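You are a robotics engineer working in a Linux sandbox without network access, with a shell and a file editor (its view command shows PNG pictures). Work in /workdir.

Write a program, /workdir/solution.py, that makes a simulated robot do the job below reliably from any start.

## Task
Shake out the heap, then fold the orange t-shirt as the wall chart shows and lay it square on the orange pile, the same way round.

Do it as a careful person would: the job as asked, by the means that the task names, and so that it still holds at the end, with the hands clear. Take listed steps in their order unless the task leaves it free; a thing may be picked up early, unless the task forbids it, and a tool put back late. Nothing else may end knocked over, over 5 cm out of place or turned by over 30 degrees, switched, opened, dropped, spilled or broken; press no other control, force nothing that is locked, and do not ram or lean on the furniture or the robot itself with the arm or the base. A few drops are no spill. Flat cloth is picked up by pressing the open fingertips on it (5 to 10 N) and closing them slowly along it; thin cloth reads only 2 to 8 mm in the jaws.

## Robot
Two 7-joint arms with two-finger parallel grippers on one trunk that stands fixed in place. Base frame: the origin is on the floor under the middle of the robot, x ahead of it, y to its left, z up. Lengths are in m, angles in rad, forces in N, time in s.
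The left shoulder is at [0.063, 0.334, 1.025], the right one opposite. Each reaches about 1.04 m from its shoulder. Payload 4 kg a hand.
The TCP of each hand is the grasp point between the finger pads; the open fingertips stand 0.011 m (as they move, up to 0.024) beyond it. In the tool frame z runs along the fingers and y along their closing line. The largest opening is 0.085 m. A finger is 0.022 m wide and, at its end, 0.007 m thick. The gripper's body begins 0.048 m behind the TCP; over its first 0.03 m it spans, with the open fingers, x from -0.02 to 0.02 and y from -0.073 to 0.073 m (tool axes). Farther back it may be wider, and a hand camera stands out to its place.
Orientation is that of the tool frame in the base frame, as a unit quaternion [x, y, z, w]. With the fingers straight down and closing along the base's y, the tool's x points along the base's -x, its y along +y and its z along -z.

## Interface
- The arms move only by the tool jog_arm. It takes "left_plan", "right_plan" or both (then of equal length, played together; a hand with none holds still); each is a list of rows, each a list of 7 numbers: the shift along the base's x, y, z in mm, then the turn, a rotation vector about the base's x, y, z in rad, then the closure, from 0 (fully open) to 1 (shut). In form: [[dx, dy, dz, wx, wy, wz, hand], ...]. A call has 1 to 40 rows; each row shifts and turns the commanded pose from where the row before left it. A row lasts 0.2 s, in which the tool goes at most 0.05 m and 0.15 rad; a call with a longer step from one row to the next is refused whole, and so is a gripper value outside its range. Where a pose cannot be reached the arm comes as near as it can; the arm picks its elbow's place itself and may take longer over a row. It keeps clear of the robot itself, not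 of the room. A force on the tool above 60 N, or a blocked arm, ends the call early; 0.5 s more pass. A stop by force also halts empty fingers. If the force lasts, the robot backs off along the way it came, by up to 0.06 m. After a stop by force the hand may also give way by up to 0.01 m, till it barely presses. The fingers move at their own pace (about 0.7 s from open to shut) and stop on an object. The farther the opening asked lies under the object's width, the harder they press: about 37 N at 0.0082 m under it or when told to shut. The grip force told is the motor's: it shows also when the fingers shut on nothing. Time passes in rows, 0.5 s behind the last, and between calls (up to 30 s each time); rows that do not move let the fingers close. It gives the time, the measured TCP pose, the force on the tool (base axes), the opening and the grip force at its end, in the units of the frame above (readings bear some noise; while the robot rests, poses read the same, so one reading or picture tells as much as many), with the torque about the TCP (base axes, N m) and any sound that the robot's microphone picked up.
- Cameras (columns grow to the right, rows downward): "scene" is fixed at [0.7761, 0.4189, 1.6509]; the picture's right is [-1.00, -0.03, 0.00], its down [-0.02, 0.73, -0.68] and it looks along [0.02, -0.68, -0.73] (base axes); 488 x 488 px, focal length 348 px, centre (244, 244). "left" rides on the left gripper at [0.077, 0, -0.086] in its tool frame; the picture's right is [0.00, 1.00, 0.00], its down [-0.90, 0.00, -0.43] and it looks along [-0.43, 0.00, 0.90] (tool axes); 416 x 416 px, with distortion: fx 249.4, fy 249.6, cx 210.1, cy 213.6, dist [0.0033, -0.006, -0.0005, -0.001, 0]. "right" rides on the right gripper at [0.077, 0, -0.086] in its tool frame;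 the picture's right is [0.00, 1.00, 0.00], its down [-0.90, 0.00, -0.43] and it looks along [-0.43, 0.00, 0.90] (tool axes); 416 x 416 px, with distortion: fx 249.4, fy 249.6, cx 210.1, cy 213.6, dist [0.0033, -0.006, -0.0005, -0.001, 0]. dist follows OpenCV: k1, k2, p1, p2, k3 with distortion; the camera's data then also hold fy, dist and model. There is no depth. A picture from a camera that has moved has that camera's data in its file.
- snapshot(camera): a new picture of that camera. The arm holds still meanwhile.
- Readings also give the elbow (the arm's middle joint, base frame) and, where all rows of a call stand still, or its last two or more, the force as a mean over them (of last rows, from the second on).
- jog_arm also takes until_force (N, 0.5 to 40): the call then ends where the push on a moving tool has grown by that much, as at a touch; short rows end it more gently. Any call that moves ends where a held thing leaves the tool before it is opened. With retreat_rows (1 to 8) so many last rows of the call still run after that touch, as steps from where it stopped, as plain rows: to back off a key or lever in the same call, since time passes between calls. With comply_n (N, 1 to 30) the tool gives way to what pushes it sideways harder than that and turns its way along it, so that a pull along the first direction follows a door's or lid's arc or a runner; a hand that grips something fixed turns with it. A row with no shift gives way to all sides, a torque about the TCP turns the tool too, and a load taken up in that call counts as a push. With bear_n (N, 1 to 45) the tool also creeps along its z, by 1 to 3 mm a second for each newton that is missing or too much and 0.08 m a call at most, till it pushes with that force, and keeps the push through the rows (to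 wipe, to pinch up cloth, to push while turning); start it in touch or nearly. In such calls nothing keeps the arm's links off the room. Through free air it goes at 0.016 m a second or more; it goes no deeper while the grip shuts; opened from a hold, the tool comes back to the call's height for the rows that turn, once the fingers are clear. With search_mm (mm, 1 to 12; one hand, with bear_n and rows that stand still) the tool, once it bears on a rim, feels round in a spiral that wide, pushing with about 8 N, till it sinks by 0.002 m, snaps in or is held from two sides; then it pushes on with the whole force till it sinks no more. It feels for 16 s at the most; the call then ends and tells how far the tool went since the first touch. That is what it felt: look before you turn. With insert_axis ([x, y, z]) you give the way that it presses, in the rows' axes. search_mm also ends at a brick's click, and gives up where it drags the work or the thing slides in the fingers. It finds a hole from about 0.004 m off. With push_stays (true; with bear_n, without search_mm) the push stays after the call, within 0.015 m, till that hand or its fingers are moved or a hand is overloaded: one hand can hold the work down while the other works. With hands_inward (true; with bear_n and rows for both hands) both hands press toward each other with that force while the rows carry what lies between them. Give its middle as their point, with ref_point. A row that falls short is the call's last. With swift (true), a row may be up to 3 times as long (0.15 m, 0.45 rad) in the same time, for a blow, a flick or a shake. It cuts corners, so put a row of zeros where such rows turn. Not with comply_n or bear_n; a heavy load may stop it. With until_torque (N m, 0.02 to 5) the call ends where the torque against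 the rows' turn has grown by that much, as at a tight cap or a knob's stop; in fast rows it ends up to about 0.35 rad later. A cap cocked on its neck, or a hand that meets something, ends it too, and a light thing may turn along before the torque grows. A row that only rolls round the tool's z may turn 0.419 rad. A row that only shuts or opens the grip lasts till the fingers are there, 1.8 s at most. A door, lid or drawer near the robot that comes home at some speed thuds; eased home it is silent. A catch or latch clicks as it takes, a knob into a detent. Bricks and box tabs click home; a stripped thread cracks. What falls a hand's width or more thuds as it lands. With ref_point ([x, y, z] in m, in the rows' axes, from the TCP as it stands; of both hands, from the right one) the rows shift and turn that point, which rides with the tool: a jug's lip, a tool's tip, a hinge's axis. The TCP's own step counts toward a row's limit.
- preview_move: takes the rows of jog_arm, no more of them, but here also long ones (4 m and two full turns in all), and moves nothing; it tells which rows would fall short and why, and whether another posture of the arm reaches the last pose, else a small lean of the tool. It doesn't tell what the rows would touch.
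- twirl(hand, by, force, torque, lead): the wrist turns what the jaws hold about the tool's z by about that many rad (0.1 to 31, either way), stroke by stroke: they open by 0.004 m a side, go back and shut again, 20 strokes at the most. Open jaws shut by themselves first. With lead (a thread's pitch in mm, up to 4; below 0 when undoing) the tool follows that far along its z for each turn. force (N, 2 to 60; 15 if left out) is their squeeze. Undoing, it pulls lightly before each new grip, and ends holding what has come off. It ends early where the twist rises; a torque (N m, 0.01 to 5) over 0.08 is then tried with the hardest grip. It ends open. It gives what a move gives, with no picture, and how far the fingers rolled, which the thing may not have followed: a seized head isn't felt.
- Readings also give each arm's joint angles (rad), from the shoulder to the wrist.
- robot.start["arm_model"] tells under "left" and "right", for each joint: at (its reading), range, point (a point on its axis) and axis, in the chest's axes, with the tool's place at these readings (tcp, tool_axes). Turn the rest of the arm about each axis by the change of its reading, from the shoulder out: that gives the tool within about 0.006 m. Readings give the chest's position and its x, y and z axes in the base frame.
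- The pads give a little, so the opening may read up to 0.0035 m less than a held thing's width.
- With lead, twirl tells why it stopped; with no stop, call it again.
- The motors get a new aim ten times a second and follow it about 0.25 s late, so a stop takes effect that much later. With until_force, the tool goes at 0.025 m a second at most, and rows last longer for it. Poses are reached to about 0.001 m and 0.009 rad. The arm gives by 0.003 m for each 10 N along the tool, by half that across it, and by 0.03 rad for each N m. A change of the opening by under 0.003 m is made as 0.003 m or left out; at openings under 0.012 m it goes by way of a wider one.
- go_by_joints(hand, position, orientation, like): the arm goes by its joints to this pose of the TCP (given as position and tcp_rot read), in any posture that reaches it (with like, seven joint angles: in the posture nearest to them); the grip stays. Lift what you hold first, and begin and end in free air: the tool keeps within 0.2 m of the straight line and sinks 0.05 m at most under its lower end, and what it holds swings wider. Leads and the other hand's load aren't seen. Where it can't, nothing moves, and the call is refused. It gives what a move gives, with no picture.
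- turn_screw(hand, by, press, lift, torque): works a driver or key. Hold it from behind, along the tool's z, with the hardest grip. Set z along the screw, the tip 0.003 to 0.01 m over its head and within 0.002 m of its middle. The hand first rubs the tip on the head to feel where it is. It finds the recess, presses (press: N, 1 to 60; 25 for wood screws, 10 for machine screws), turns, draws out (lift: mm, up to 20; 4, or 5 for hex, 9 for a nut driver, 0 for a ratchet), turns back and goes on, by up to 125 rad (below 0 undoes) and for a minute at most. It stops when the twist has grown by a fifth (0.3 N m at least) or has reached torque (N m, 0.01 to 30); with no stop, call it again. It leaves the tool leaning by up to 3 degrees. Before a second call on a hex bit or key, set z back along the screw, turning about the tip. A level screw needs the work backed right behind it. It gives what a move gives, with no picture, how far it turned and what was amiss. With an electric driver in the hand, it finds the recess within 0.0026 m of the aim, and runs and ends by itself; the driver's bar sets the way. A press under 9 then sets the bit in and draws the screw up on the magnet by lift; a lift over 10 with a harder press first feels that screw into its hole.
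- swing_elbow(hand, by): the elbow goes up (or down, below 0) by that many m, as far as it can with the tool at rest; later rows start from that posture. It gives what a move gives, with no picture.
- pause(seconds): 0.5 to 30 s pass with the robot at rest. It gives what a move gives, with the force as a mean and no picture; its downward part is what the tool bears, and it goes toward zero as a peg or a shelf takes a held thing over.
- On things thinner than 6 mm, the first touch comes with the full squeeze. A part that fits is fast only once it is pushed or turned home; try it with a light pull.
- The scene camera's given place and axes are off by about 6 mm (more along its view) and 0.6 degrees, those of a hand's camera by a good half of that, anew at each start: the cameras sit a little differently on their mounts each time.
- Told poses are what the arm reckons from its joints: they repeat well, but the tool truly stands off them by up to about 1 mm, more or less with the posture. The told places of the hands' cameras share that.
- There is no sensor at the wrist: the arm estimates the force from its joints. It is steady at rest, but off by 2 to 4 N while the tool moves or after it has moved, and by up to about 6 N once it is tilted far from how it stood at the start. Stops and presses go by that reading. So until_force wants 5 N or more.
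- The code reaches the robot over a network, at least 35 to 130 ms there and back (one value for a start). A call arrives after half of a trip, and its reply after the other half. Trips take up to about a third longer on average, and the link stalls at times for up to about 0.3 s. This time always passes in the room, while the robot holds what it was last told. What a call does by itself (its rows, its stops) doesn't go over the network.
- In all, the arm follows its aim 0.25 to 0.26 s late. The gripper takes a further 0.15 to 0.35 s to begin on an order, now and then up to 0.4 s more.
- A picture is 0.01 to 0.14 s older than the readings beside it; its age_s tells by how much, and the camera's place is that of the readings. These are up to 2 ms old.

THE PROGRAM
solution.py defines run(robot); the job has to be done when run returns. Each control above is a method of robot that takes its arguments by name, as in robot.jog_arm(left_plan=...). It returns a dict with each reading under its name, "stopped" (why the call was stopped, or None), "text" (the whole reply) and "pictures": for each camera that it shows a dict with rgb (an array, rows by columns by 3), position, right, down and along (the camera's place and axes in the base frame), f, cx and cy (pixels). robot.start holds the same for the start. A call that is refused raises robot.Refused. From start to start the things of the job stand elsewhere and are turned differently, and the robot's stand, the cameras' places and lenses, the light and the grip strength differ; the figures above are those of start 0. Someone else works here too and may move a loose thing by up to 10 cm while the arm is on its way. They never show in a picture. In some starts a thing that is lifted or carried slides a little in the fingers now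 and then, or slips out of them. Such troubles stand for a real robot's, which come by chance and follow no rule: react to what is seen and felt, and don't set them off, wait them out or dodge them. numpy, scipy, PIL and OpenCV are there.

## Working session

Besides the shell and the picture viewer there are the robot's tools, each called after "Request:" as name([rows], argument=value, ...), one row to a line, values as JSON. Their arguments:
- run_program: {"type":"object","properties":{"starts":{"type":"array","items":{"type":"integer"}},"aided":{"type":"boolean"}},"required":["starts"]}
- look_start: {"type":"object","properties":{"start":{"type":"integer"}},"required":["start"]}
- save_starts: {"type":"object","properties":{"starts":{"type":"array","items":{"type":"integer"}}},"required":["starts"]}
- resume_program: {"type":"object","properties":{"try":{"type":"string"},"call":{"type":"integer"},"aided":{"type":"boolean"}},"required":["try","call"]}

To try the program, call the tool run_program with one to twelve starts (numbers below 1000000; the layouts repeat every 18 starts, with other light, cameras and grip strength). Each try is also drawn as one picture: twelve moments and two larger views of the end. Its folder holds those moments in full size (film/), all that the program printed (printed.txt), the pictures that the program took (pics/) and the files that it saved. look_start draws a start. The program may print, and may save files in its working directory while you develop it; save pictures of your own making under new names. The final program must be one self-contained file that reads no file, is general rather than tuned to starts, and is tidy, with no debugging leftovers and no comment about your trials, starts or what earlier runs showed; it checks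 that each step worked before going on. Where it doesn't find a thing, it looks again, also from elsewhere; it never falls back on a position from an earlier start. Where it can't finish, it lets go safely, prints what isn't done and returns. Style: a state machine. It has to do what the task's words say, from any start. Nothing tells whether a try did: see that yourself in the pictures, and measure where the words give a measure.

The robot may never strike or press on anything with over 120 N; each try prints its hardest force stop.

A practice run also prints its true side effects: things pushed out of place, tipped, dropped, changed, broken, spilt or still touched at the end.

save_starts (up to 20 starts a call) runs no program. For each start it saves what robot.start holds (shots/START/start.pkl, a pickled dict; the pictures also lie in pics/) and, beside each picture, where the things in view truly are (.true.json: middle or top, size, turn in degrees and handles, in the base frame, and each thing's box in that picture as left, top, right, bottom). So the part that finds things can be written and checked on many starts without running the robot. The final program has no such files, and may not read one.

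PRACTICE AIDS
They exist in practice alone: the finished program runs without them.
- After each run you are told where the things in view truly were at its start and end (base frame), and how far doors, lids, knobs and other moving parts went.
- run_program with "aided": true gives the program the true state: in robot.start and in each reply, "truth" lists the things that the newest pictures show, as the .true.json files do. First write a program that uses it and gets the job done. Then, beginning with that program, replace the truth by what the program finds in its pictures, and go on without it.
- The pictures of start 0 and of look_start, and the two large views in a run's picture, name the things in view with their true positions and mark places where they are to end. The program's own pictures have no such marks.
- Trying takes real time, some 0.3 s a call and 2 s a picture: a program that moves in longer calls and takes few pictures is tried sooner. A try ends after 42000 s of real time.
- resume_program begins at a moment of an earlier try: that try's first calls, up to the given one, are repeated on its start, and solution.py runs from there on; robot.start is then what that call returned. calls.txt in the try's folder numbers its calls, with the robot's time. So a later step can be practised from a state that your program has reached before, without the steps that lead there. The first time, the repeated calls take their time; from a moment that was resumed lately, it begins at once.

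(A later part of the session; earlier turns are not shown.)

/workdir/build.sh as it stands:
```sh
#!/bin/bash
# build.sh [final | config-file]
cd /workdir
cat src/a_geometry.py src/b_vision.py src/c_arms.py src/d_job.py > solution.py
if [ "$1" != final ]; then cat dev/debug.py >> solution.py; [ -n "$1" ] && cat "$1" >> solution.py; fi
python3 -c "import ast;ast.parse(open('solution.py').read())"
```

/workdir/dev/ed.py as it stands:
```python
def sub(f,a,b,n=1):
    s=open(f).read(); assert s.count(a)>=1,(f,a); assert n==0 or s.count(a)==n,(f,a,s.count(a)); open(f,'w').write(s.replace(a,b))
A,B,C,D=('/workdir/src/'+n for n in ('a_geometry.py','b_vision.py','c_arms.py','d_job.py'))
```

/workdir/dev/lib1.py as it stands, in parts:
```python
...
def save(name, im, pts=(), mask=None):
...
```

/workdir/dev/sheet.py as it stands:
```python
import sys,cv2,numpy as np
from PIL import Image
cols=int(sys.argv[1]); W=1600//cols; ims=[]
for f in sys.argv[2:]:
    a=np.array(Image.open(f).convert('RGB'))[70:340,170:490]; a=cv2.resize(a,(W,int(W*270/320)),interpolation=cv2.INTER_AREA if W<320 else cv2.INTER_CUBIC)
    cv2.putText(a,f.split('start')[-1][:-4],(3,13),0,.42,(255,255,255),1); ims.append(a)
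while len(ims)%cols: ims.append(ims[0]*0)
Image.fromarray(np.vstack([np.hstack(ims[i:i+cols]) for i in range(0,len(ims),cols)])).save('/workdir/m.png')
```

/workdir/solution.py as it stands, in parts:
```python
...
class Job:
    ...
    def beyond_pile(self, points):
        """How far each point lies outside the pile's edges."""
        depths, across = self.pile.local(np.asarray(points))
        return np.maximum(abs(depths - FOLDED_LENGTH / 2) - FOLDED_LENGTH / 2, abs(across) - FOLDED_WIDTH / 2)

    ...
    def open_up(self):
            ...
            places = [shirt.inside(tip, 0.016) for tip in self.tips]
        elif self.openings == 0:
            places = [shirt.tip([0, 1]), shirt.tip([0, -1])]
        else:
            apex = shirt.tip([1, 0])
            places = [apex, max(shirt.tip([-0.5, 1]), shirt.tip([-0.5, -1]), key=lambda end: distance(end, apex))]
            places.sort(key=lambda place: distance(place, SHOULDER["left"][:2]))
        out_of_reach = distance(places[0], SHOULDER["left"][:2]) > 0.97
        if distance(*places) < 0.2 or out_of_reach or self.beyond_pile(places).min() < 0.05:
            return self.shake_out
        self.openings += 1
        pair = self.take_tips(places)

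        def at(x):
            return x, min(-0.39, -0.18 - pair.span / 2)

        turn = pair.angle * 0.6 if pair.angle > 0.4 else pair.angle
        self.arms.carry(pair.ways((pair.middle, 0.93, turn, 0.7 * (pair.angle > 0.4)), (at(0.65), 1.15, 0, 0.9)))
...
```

```bash
cd /workdir && grep -A75 FAULT runs/034_start128/log.txt | grep -E "STATE|pinch|carry|shake|lower|= |!|PRINT" | cut -c1-200; grep -B7 -E "^PRINT (spread|open_up):" runs/034_start127/log.txt | cut -c1-230 | tail -18; python3 dev/sheet.py 4 $(ls runs/034_start128/v*_shake_out.png)
```

```text
  #62 [1002/168] carry<swap_sleeves | l [0.44, -0.383, 1.118] F[1, 0, 0] w34.9 q[1.2, 0.7, 0.1, 0.8, -0.0, 0.8, -0.9]
  #63 [1024/170] carry<swap_sleeves | l [0.44, -0.383, 1.118] F[1, 0, 0] w0.0 q[1.2, 0.7, 0.1, 0.8, -0.0, 0.8, -0.9]
   = swap_sleeves -> None beside=[0.461,-0.362] pair=Pair(0.385 -0.01) laid=F(0.625 -0.315 108deg) pile=F(0.694 0.006 3deg)
PRINT swap_sleeves: the left hand does not hold the shirt
STATE recover at #64 [1026/170]
  #65 [1076/174] lower_to_mat<lower_to_mat | l [0.44, -0.255, 0.814] F[1, -1, 0] w0.0 q[1.1, 0.8, 0.1, 1.6, -0.0, -0.0, -0.7] | r [0.733, -0.507, 0.816] F[0, 1, 0] w3.6 q[-0.3, 0.8, -0.1, 1.7, 0.1, -0
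   = recover -> take_off lifted=True pile=F(0.694 0.006 3deg)
STATE take_off at #67 [1119/177]
   = take_off -> shake_out pile=F(0.694 0.006 3deg)
STATE shake_out at #71 [1128/186]
  #75 [1138/194] come_down<pinch | r [0.848, -0.541, 0.776] F[1, 0, 2] w47.2 q[-0.3, 1.3, 0.0, 0.4, -0.0, 1.1, 0.0]
  #76 [1173/196] pinch<shake_out | r [0.847, -0.54, 0.768] F[1, 2, 4] w0.0 q[-0.3, 1.3, 0.0, 0.4, -0.0, 1.0, 0.0]
   = shake_out -> None shirt=Cloth(0.027 p3) place=[0.848,-0.541] pile=F(0.694 0.006 3deg)
PRINT shake_out: the right hand does not hold the shirt
STATE recover at #76 [1173/196]
   = recover -> shake_out lifted=False pile=F(0.694 0.006 3deg)
STATE shake_out at #77 [1207/199]
  #82 [1225/212] come_down<pinch | r [0.852, -0.547, 0.776] F[0, 1, 2] w47.2 q[-0.3, 1.3, 0.0, 0.4, -0.0, 1.0, 0.0]
  #83 [1271/216] pinch<shake_out | r [0.853, -0.545, 0.767] F[0, 1, 8] w0.0 q[-0.3, 1.3, 0.0, 0.4, -0.0, 1.0, 0.0]
   = shake_out -> None shirt=Cloth(0.026 p4) place=[0.852,-0.547] pile=F(0.694 0.006 3deg)
PRINT shake_out: the right hand does not hold the shirt
STATE recover at #83 [1271/216]
   = recover -> shake_out lifted=False pile=F(0.694 0.006 3deg)
STATE shake_out at #84 [1304/218]
  #89 [1333/233] come_down<pinch | r [0.862, -0.511, 0.772] F[2, 0, 0] w47.2 q[-0.2, 1.3, 0.1, 0.4, -0.1, 1.0, 0.0]
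  #90 [1437/241] pinch<shake_out | r [0.865, -0.509, 0.768] F[0, 2, 7] w2.5 q[-0.2, 1.3, 0.1, 0.4, -0.1, 1.0, 0.0]
  #91 [1474/244] carry<carry | r [0.603, -0.251, 1.275] F[-1, 2, -1] w2.5 q[0.2, 0.2, 0.0, 1.1, 0.1, 1.3, -0.2]
  #92 [1542/252] shake<shake_and_lay | r [0.603, -0.251, 1.274] F[-1, 1, -1] w2.5 q[0.2, 0.2, 0.0, 1.1, 0.1, 1.3, -0.2]
  #93 [1591/256] carry<carry | r [0.557, -0.661, 0.771] F[0, 0, 0] w2.5 q[-0.5, 1.0, 0.1, 1.3, -0.1, 0.9, 0.7]
  #94 [1617/259] let_go<shake_and_lay | r [0.558, -0.66, 0.889] F[0, 0, 2] w40.3 q[-0.5, 0.8, 0.2, 1.1, -0.1, 1.2, 0.7]
   = shake_out -> open_up shirt=Cloth(0.027 p5) place=[0.865,-0.511] pile=F(0.694 0.006 3deg)
STATE open_up at #94 [1617/259]
  #100 [1637/277] come_down<pinch | l [0.507, -0.332, 0.774] F[0, 0, -1] w50.0 q[1.0, 1.3, -0.0, 0.5, 0.0, 1.1, 0.0] | r [0.531, -0.684, 0.771] F[0, -1, 0] w50.4 q[-0.6, 0.9, 0.0, 1.3, -0.0, 0.9, 0.0]
  #101 [1717/283] pinch<take_tips | l [0.507, -0.335, 0.768] F[0, -2, 7] w5.0 q[1.0, 1.3, -0.0, 0.5, 0.0, 1.1, 0.0] | r [0.532, -0.684, 0.767] F[2, 2, 6] w2.9 q[-0.6, 0.9, 0.0, 1.3, -0.0, 0.9, 0.0]
  #102 [1778/287] carry<carry | l [0.637, -0.206, 1.163] F[1, -3, 0] w5.0 q[0.6, 0.6, -0.2, 1.0, 0.0, 0.7, 0.4] | r [0.631, -0.55, 1.168] F[0, 2, 0] w2.9 q[-0.2, 0.2, 0.1, 1.7, 0.2, 0.5, -0.6]
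  #103 [1810/289] carry<carry | l [0.634, -0.172, 1.162] F[2, -8, 0] w5.0 q[0.6, 0.5, -0.2, 1.1, -0.0, 0.6, 0.5] | r [0.633, -0.581, 1.169] F[1, 5, 0] w2.9 q[-0.4, 0.2, 0.0, 1.6, 0.0, 0.5, -0.4]
      ! stopped in row 2 (left hand): the force on the tool changed by as much as was asked; the commanded pose now lies on the row's line, as far along as the tool got
  #104 [1820/290] carry<carry | l [0.639, -0.18, 1.175] F[2, -4, 0] w5.0 q[0.6, 0.6, -0.2, 1.1, 0.0, 0.6, 0.5] | r [0.632, -0.577, 1.174] F[0, 4, -1] w2.9 q[-0.3, 0.2, 0.1, 1.6, 0.2, 0.5, -0.6]
  #105 [1862/293] shake<open_up | l [0.638, -0.181, 1.176] F[1, -5, 0] w5.0 q[0.6, 0.6, -0.2, 1.1, 0.0, 0.6, 0.4] | r [0.633, -0.577, 1.173] F[0, 4, 1] w2.9 q[-0.3, 0.2, 0.1, 1.6, 0.2, 0.5, -0.6]
  #106 [1908/296] carry<carry | l [0.462, -0.194, 0.778] F[0, -3, 0] w5.0 q[0.9, 1.1, -0.0, 0.9, 0.0, 1.2, 0.1] | r [0.459, -0.587, 0.776] F[2, 3, 1] w2.9 q[-0.6, 0.7, -0.1, 1.8, 0.1, 0.6, -0.2]
   = open_up -> assess shirt=Cloth(0.044 p12) out_of_reach=False turn=0.063 more=0.110 pair=Pair(0.388 0.06) pile=F(0.694 0.006 3deg)
STATE assess at #107 [1930/299]
--
  #146 [2468/396] travel<come_down | r [0.58, -0.589, 0.881] F[1, 0, -2] w85.1 q[-0.5, 0.8, 0.0, 1.2, -0.0, 1.1, 0.3]
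  #147 [2471/400] travel<come_down | l [0.671, -0.326, 0.883] F[-2, 3, 1] w39.5 q[0.8, 1.2, -0.0, 0.4, 0.0, 0.8, -0.0]
  #148 [2474/402] come_down<pinch | l [0.673, -0.328, 0.779] F[-2, 2, 3] w46.5 q[0.8, 1.4, -0.0, 0.5, 0.0, 0.6, -0.0] | r [0.58, -0.589, 0.772] F[1, 0, 1] w47.3 q[-0.5, 0.9, 0.0, 1.3, -0.0, 0.9, 0.3]
  #149 [2574/412] pinch<spread | l [0.67, -0.331, 0.768] F[-4, -2, 6] w7.7 q[0.8, 1.4, -0.0, 0.5, 0.0, 0.6, 0.0] | r [0.582, -0.586, 0.767] F[2, 4, 8] w3.5 q[-0.5, 0.9, 0.0, 1.3, -0.0, 0.9, 0.3]
  #150 [2589/413] pinch<spread | l [0.67, -0.331, 0.768] F[-4, -2, 5] w7.7 q[0.8, 1.4, -0.0, 0.5, 0.0, 0.6, 0.0] | r [0.581, -0.586, 0.767] F[3, 4, 5] w3.5 q[-0.5, 0.9, 0.0, 1.3, -0.0, 0.9, 0.3]
  #151 [2634/417] carry<carry | l [0.35, -0.243, 1.221] F[-3, 2, 0] w0.0 q[1.1, 0.4, 0.0, 0.9, 0.0, 1.2, -0.8] | r [0.342, -0.513, 1.226] F[-2, -1, -1] w3.2 q[-0.5, -0.4, 0.1, 1.7, 0.0, 1.2, 0.8]
   = spread -> None place=[0.58,-0.589] pair=Pair(0.258 -0.38) x=0.780 y=-0.388 pile=F(0.813 0.030 3deg)
PRINT spread: the left hand does not hold the shirt
--
  #237 [4341/661] pinch<take_tips | l [0.527, -0.293, 0.768] F[-3, 0, 7] w8.0 q[0.9, 1.3, -0.0, 0.5, 0.0, 1.1, 0.0] | r [0.565, -0.658, 0.768] F[2, 2, 7] w5.3 q[-0.6, 1.0, 0.0, 1.2, -0.0, 0.9, 0.0]
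  #238 [4355/662] pinch<take_tips | l [0.527, -0.293, 0.768] F[-3, 0, 5] w8.0 q[0.9, 1.3, -0.0, 0.5, 0.0, 1.1, 0.0] | r [0.564, -0.658, 0.768] F[2, 2, 4] w4.9 q[-0.6, 1.0, 0.0, 1.2, -0.0, 0.9, 0.0]
  #239 [4396/666] carry<carry | l [0.636, -0.198, 1.167] F[-4, 2, -1] w7.7 q[0.6, 0.6, -0.2, 1.0, 0.0, 0.6, 0.4] | r [0.63, -0.558, 1.167] F[1, -4, -1] w4.9 q[-0.2, 0.2, 0.1, 1.6, 0.2, 0.5, -0.6]
  #240 [4416/668] carry<carry | l [0.637, -0.159, 1.167] F[-2, 2, 0] w4.9 q[0.5, 0.5, -0.2, 1.1, -0.0, 0.6, 0.5] | r [0.63, -0.596, 1.167] F[-1, -2, 0] w4.9 q[-0.4, 0.2, 0.1, 1.6, 0.0, 0.4, -0.4]
      ! stopped in row 2 (right hand): the force on the tool changed by as much as was asked; the commanded pose now lies on the row's line, as far along as the tool got
  #241 [4422/669] carry<carry | l [0.636, -0.168, 1.174] F[-3, 1, 1] w0.0 q[0.6, 0.5, -0.2, 1.1, 0.0, 0.6, 0.5] | r [0.633, -0.589, 1.173] F[-2, -2, 0] w4.9 q[-0.3, 0.2, 0.1, 1.6, 0.1, 0.5, -0.5]
   = open_up -> None shirt=Cloth(0.048 p10) out_of_reach=False turn=0.097 more=0.110 pair=Pair(0.417 0.10) pile=F(0.813 0.030 3deg)
PRINT open_up: the left hand does not hold the shirt
```

View /workdir/m.png

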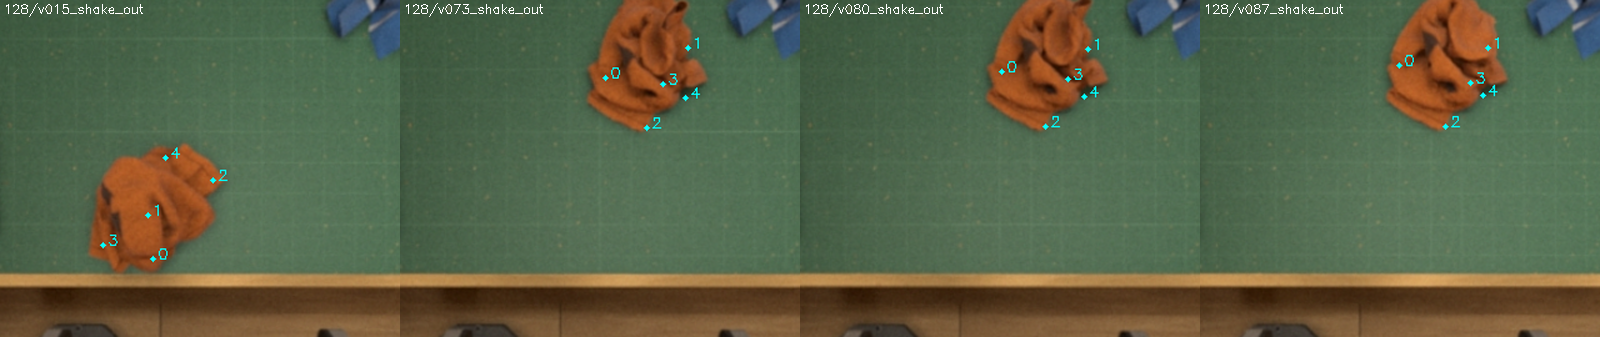

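```bash
cd /workdir && python3 - <<'E'
exec(open('/workdir/dev/ed.py').read())
sub(D,"""self.beyond_pile(places).min() < 0.05:
            return self.shake_out""","""self.beyond_pile(places).min() < 0.04:
            self.openings = 0
            return self.shake_out""")
E
./build.sh final && rm -rf dev/src_035 && cp -r src dev/src_035 && md5sum solution.py && diff -r dev/src_032 src; awk 'length>120' solution.py | wc -l; python3 -m pyflakes solution.py 2>&1 | head
```

```text
30cf6c98f9216974f695260e25fd17cc  solution.py
diff -r dev/src_032/d_job.py src/d_job.py
11c11
< MOST_STATES, MOST_LAYINGS = 90, 3
---
> MOST_STATES, MOST_LAYINGS = 130, 3
176c176,177
<         if distance(*places) < 0.2 or out_of_reach or self.beyond_pile(places).min() < 0.05:
---
>         if distance(*places) < 0.2 or out_of_reach or self.beyond_pile(places).min() < 0.04:
>             self.openings = 0
351c352
<             if beyond < 0.014 and abs(offset).max() < 0.017 and abs(turn) < 0.12:
---
>             if beyond < 0.009 and abs(offset).max() < 0.015 and abs(turn) < 0.12:
0
python3.13: No module named pyflakes
```

Request:
run_program(starts=[224,225,226,227,228,229,230,231,232,233,234,235])

```text
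start 224: the program ran to its end; ended at 521 s after 180 calls; force stops 0; side effects: none; picture: runs/035_start224/film.png
truly, at the start (base frame, m): orange t-shirt middle [0.521, -0.363, 0.775], its own corners (two of the hem, then the upper outer ends) [[0.514, -0.407, 0.741], [0.494, -0.357, 0.742], [0.512, -0.247, 0.741], [0.579, -0.403, 0.741]], the middle of its top edge [0.522, -0.334, 0.797], 18% lying open; folded orange t-shirt middle [0.632, -0.044, 0.771], turned -101.0 degrees; folded orange t-shirt middle [0.642, -0.046, 0.75], turned -104.0 degrees
truly, at the end (base frame, m): orange t-shirt middle [0.624, -0.045, 0.795], its own corners (two of the hem, then the upper outer ends) [[0.744, 0.012, 0.789], [0.705, -0.089, 0.795], [0.646, -0.011, 0.788], [0.667, -0.068, 0.797]], the middle of its top edge [0.733, -0.063, 0.783], 27% lying open
The shirt lies folded on the pile.

start 225: the program ran to its end; ended at 508 s after 176 calls; force stops 0; side effects: none; picture: runs/035_start225/film.png
truly, at the start (base frame, m): orange t-shirt middle [0.518, -0.359, 0.772], its own corners (two of the hem, then the upper outer ends) [[0.597, -0.354, 0.741], [0.525, -0.363, 0.741], [0.469, -0.261, 0.741], [0.573, -0.436, 0.741]], the middle of its top edge [0.434, -0.337, 0.745], 20% lying open; folded orange t-shirt middle [0.631, -0.025, 0.771], turned -107.0 degrees; folded orange t-shirt middle [0.641, -0.023, 0.75], turned -110.0 degrees; pumpkin lid middle [0.687, -0.865, 0.777], turned -90.0 degrees
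truly, at the end (base frame, m): orange t-shirt middle [0.623, -0.026, 0.798], its own corners (two of the hem, then the upper outer ends) [[0.741, 0.011, 0.785], [0.707, -0.073, 0.789], [0.638, -0.05, 0.803], [0.644, -0.074, 0.81]], the middle of its top edge [0.721, -0.055, 0.783], 26% lying open; folded orange t-shirt middle [0.631, -0.025, 0.771], turned -107.0 degrees; folded orange t-shirt middle [0.641, -0.023, 0.75], turned -110.0 degrees
The shirt lies folded on the pile.

start 226: the program ran to its end; ended at 518 s after 179 calls; force stops 0; side effects: none; picture: runs/035_start226/film.png
truly, at the start (base frame, m): orange t-shirt middle [0.521, -0.363, 0.775], its own corners (two of the hem, then the upper outer ends) [[0.514, -0.407, 0.741], [0.494, -0.357, 0.742], [0.512, -0.247, 0.741], [0.579, -0.403, 0.741]], the middle of its top edge [0.522, -0.334, 0.797], 18% lying open; folded orange t-shirt middle [0.628, -0.032, 0.771], turned -110.0 degrees; folded orange t-shirt middle [0.637, -0.029, 0.75], turned -112.0 degrees
truly, at the end (base frame, m): orange t-shirt middle [0.62, -0.029, 0.794], its own corners (two of the hem, then the upper outer ends) [[0.745, 0.003, 0.792], [0.698, -0.108, 0.791], [0.649, -0.014, 0.786], [0.622, -0.059, 0.8]], the middle of its top edge [0.717, -0.067, 0.788], 28% lying open; folded orange t-shirt middle [0.628, -0.032, 0.771], turned -110.0 degrees
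The shirt lies folded on the pile.

start 227: the program ran to its end; ended at 483 s after 158 calls; force stops 0; side effects: none; picture: runs/035_start227/film.png
truly, at the start (base frame, m): orange t-shirt middle [0.524, -0.341, 0.772], its own corners (two of the hem, then the upper outer ends) [[0.445, -0.345, 0.741], [0.517, -0.336, 0.741], [0.574, -0.439, 0.741], [0.469, -0.264, 0.741]], the middle of its top edge [0.608, -0.363, 0.745], 21% lying open; folded orange t-shirt middle [0.681, -0.016, 0.771], turned -100.0 degrees; folded orange t-shirt middle [0.691, -0.018, 0.75], turned -103.0 degrees
truly, at the end (base frame, m): orange t-shirt middle [0.673, -0.014, 0.795], its own corners (two of the hem, then the upper outer ends) [[0.791, 0.027, 0.787], [0.765, -0.079, 0.792], [0.711, -0.024, 0.786], [0.716, 0.001, 0.801]], the middle of its top edge [0.779, -0.022, 0.783], 27% lying open
The shirt lies folded on the pile.

start 228: the program ran to its end; ended at 464 s after 158 calls; force stops 0; side effects: none; picture: runs/035_start228/film.png
truly, at the start (base frame, m): orange t-shirt middle [0.524, -0.341, 0.772], its own corners (two of the hem, then the upper outer ends) [[0.445, -0.345, 0.741], [0.517, -0.336, 0.741], [0.573, -0.439, 0.741], [0.469, -0.264, 0.741]], the middle of its top edge [0.608, -0.363, 0.745], 21% lying open; folded orange t-shirt middle [0.666, -0.019, 0.771], turned -73.0 degrees; folded orange t-shirt middle [0.675, -0.008, 0.75], turned -76.0 degrees
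truly, at the end (base frame, m): orange t-shirt middle [0.656, -0.021, 0.796], its own corners (two of the hem, then the upper outer ends) [[0.738, 0.063, 0.79], [0.756, -0.026, 0.795], [0.669, -0.043, 0.803], [0.707, 0.015, 0.798]], the middle of its top edge [0.755, 0.001, 0.783], 26% lying open; folded orange t-shirt middle [0.666, -0.019, 0.771], turned -73.0 degrees
The shirt lies folded on the pile.

start 229: the program ran to its end; ended at 826 s after 293 calls; force stops 0; side effects: none; picture: runs/035_start229/film.png
truly, at the start (base frame, m): orange t-shirt middle [0.521, -0.337, 0.775], its own corners (two of the hem, then the upper outer ends) [[0.528, -0.293, 0.741], [0.548, -0.343, 0.742], [0.531, -0.452, 0.741], [0.463, -0.297, 0.741]], the middle of its top edge [0.521, -0.366, 0.796], 18% lying open; folded orange t-shirt middle [0.66, -0.031, 0.771], turned -115.0 degrees; folded orange t-shirt middle [0.669, -0.026, 0.75], turned -117.0 degrees
truly, at the end (base frame, m): orange t-shirt middle [0.655, -0.029, 0.795], its own corners (two of the hem, then the upper outer ends) [[0.768, -0.017, 0.794], [0.728, -0.12, 0.791], [0.685, -0.054, 0.798], [0.713, -0.011, 0.801]], the middle of its top edge [0.75, -0.074, 0.791], 27% lying open
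The shirt lies folded on the pile.

start 230: the program ran to its end; ended at 514 s after 180 calls; force stops 0; side effects: none; picture: runs/035_start230/film.png
truly, at the start (base frame, m): orange t-shirt middle [0.521, -0.363, 0.775], its own corners (two of the hem, then the upper outer ends) [[0.514, -0.407, 0.741], [0.494, -0.357, 0.742], [0.512, -0.247, 0.741], [0.579, -0.403, 0.741]], the middle of its top edge [0.522, -0.334, 0.797], 18% lying open; folded orange t-shirt middle [0.688, 0.003, 0.771], turned -108.0 degrees; folded orange t-shirt middle [0.698, 0.005, 0.75], turned -111.0 degrees
truly, at the end (base frame, m): orange t-shirt middle [0.681, 0.004, 0.796], its own corners (two of the hem, then the upper outer ends) [[0.799, 0.044, 0.796], [0.756, -0.085, 0.799], [0.711, 0.049, 0.792], [0.695, -0.039, 0.806]], the middle of its top edge [0.784, -0.024, 0.786], 27% lying open; folded orange t-shirt middle [0.688, 0.003, 0.771], turned -108.0 degrees
The shirt lies folded on the pile.

start 231: the program ran to its end; ended at 523 s after 180 calls; force stops 0; side effects: none; picture: runs/035_start231/film.png
truly, at the start (base frame, m): orange t-shirt middle [0.518, -0.359, 0.772], its own corners (two of the hem, then the upper outer ends) [[0.597, -0.354, 0.741], [0.525, -0.363, 0.741], [0.469, -0.261, 0.741], [0.573, -0.436, 0.741]], the middle of its top edge [0.434, -0.337, 0.745], 20% lying open; folded orange t-shirt middle [0.642, -0.053, 0.771], turned -86.0 degrees; folded orange t-shirt middle [0.655, -0.047, 0.75], turned -88.0 degrees
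truly, at the end (base frame, m): orange t-shirt middle [0.636, -0.056, 0.796], its own corners (two of the hem, then the upper outer ends) [[0.74, 0.016, 0.795], [0.742, -0.087, 0.79], [0.666, -0.049, 0.788], [0.665, -0.102, 0.801]], the middle of its top edge [0.738, -0.051, 0.787], 26% lying open
The shirt lies folded on the pile.

start 232: the program ran to its end; ended at 466 s after 159 calls; force stops 0; side effects: none; picture: runs/035_start232/film.png
truly, at the start (base frame, m): orange t-shirt middle [0.524, -0.341, 0.772], its own corners (two of the hem, then the upper outer ends) [[0.445, -0.345, 0.741], [0.517, -0.336, 0.741], [0.574, -0.439, 0.741], [0.469, -0.264, 0.741]], the middle of its top edge [0.608, -0.363, 0.745], 21% lying open; folded orange t-shirt middle [0.623, -0.04, 0.771], turned -66.0 degrees; folded orange t-shirt middle [0.631, -0.033, 0.75], turned -69.0 degrees
truly, at the end (base frame, m): orange t-shirt middle [0.616, -0.041, 0.795], its own corners (two of the hem, then the upper outer ends) [[0.689, 0.072, 0.79], [0.738, -0.056, 0.788], [0.613, 0.006, 0.79], [0.657, -0.082, 0.799]], the middle of its top edge [0.706, 0.01, 0.787], 28% lying open; folded orange t-shirt middle [0.623, -0.04, 0.771], turned -66.0 degrees
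The shirt lies folded on the pile.

start 233: the program ran to its end; ended at 342 s after 115 calls; force stops 0; side effects: none; picture: runs/035_start233/film.png
truly, at the start (base frame, m): orange t-shirt middle [0.521, -0.337, 0.775], its own corners (two of the hem, then the upper outer ends) [[0.528, -0.293, 0.741], [0.548, -0.343, 0.742], [0.531, -0.453, 0.741], [0.463, -0.297, 0.741]], the middle of its top edge [0.52, -0.367, 0.796], 18% lying open; folded orange t-shirt middle [0.614, -0.041, 0.771], turned -102.0 degrees; folded orange t-shirt middle [0.623, -0.042, 0.75], turned -105.0 degrees
truly, at the end (base frame, m): orange t-shirt middle [0.604, -0.044, 0.797], its own corners (two of the hem, then the upper outer ends) [[0.723, -0.014, 0.793], [0.688, -0.117, 0.799], [0.613, -0.063, 0.788], [0.654, -0.048, 0.802]], the middle of its top edge [0.705, -0.061, 0.798], 26% lying open; folded orange t-shirt middle [0.614, -0.041, 0.771], turned -102.0 degrees
The shirt lies folded on the pile.

start 234: the program ran to its end; ended at 477 s after 158 calls; force stops 0; side effects: none; picture: runs/035_start234/film.png
truly, at the start (base frame, m): orange t-shirt middle [0.524, -0.341, 0.772], its own corners (two of the hem, then the upper outer ends) [[0.445, -0.345, 0.741], [0.517, -0.336, 0.741], [0.574, -0.439, 0.741], [0.469, -0.264, 0.741]], the middle of its top edge [0.608, -0.363, 0.745], 21% lying open; folded orange t-shirt middle [0.617, 0.025, 0.771], turned -84.0 degrees; folded orange t-shirt middle [0.629, 0.034, 0.75], turned -87.0 degrees
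truly, at the end (base frame, m): orange t-shirt middle [0.609, 0.023, 0.795], its own corners (two of the hem, then the upper outer ends) [[0.712, 0.099, 0.793], [0.718, -0.014, 0.789], [0.647, 0.016, 0.794], [0.65, 0.043, 0.797]], the middle of its top edge [0.71, 0.03, 0.792], 27% lying open; folded orange t-shirt middle [0.617, 0.025, 0.771], turned -84.0 degrees; folded orange t-shirt middle [0.629, 0.034, 0.75], turned -87.0 degrees
The shirt lies folded on the pile.

start 235: the program ran to its end; ended at 332 s after 116 calls; force stops 0; side effects: none; picture: runs/035_start235/film.png
truly, at the start (base frame, m): orange t-shirt middle [0.521, -0.337, 0.775], its own corners (two of the hem, then the upper outer ends) [[0.528, -0.293, 0.741], [0.548, -0.343, 0.742], [0.531, -0.453, 0.741], [0.463, -0.297, 0.741]], the middle of its top edge [0.52, -0.367, 0.796], 18% lying open; folded orange t-shirt middle [0.701, 0.025, 0.771], turned -87.0 degrees; folded orange t-shirt middle [0.712, 0.031, 0.75], turned -89.0 degrees; pumpkin lid middle [0.686, -0.865, 0.777], turned -90.0 degrees
truly, at the end (base frame, m): orange t-shirt middle [0.688, 0.024, 0.795], its own corners (two of the hem, then the upper outer ends) [[0.789, 0.096, 0.787], [0.787, -0.007, 0.79], [0.711, -0.005, 0.794], [0.742, 0.077, 0.8]], the middle of its top edge [0.798, 0.026, 0.783], 27% lying open; folded orange t-shirt middle [0.701, 0.025, 0.771], turned -87.0 degrees; folded orange t-shirt middle [0.712, 0.031, 0.75], turned -89.0 degrees
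The shirt lies folded on the pile.
```

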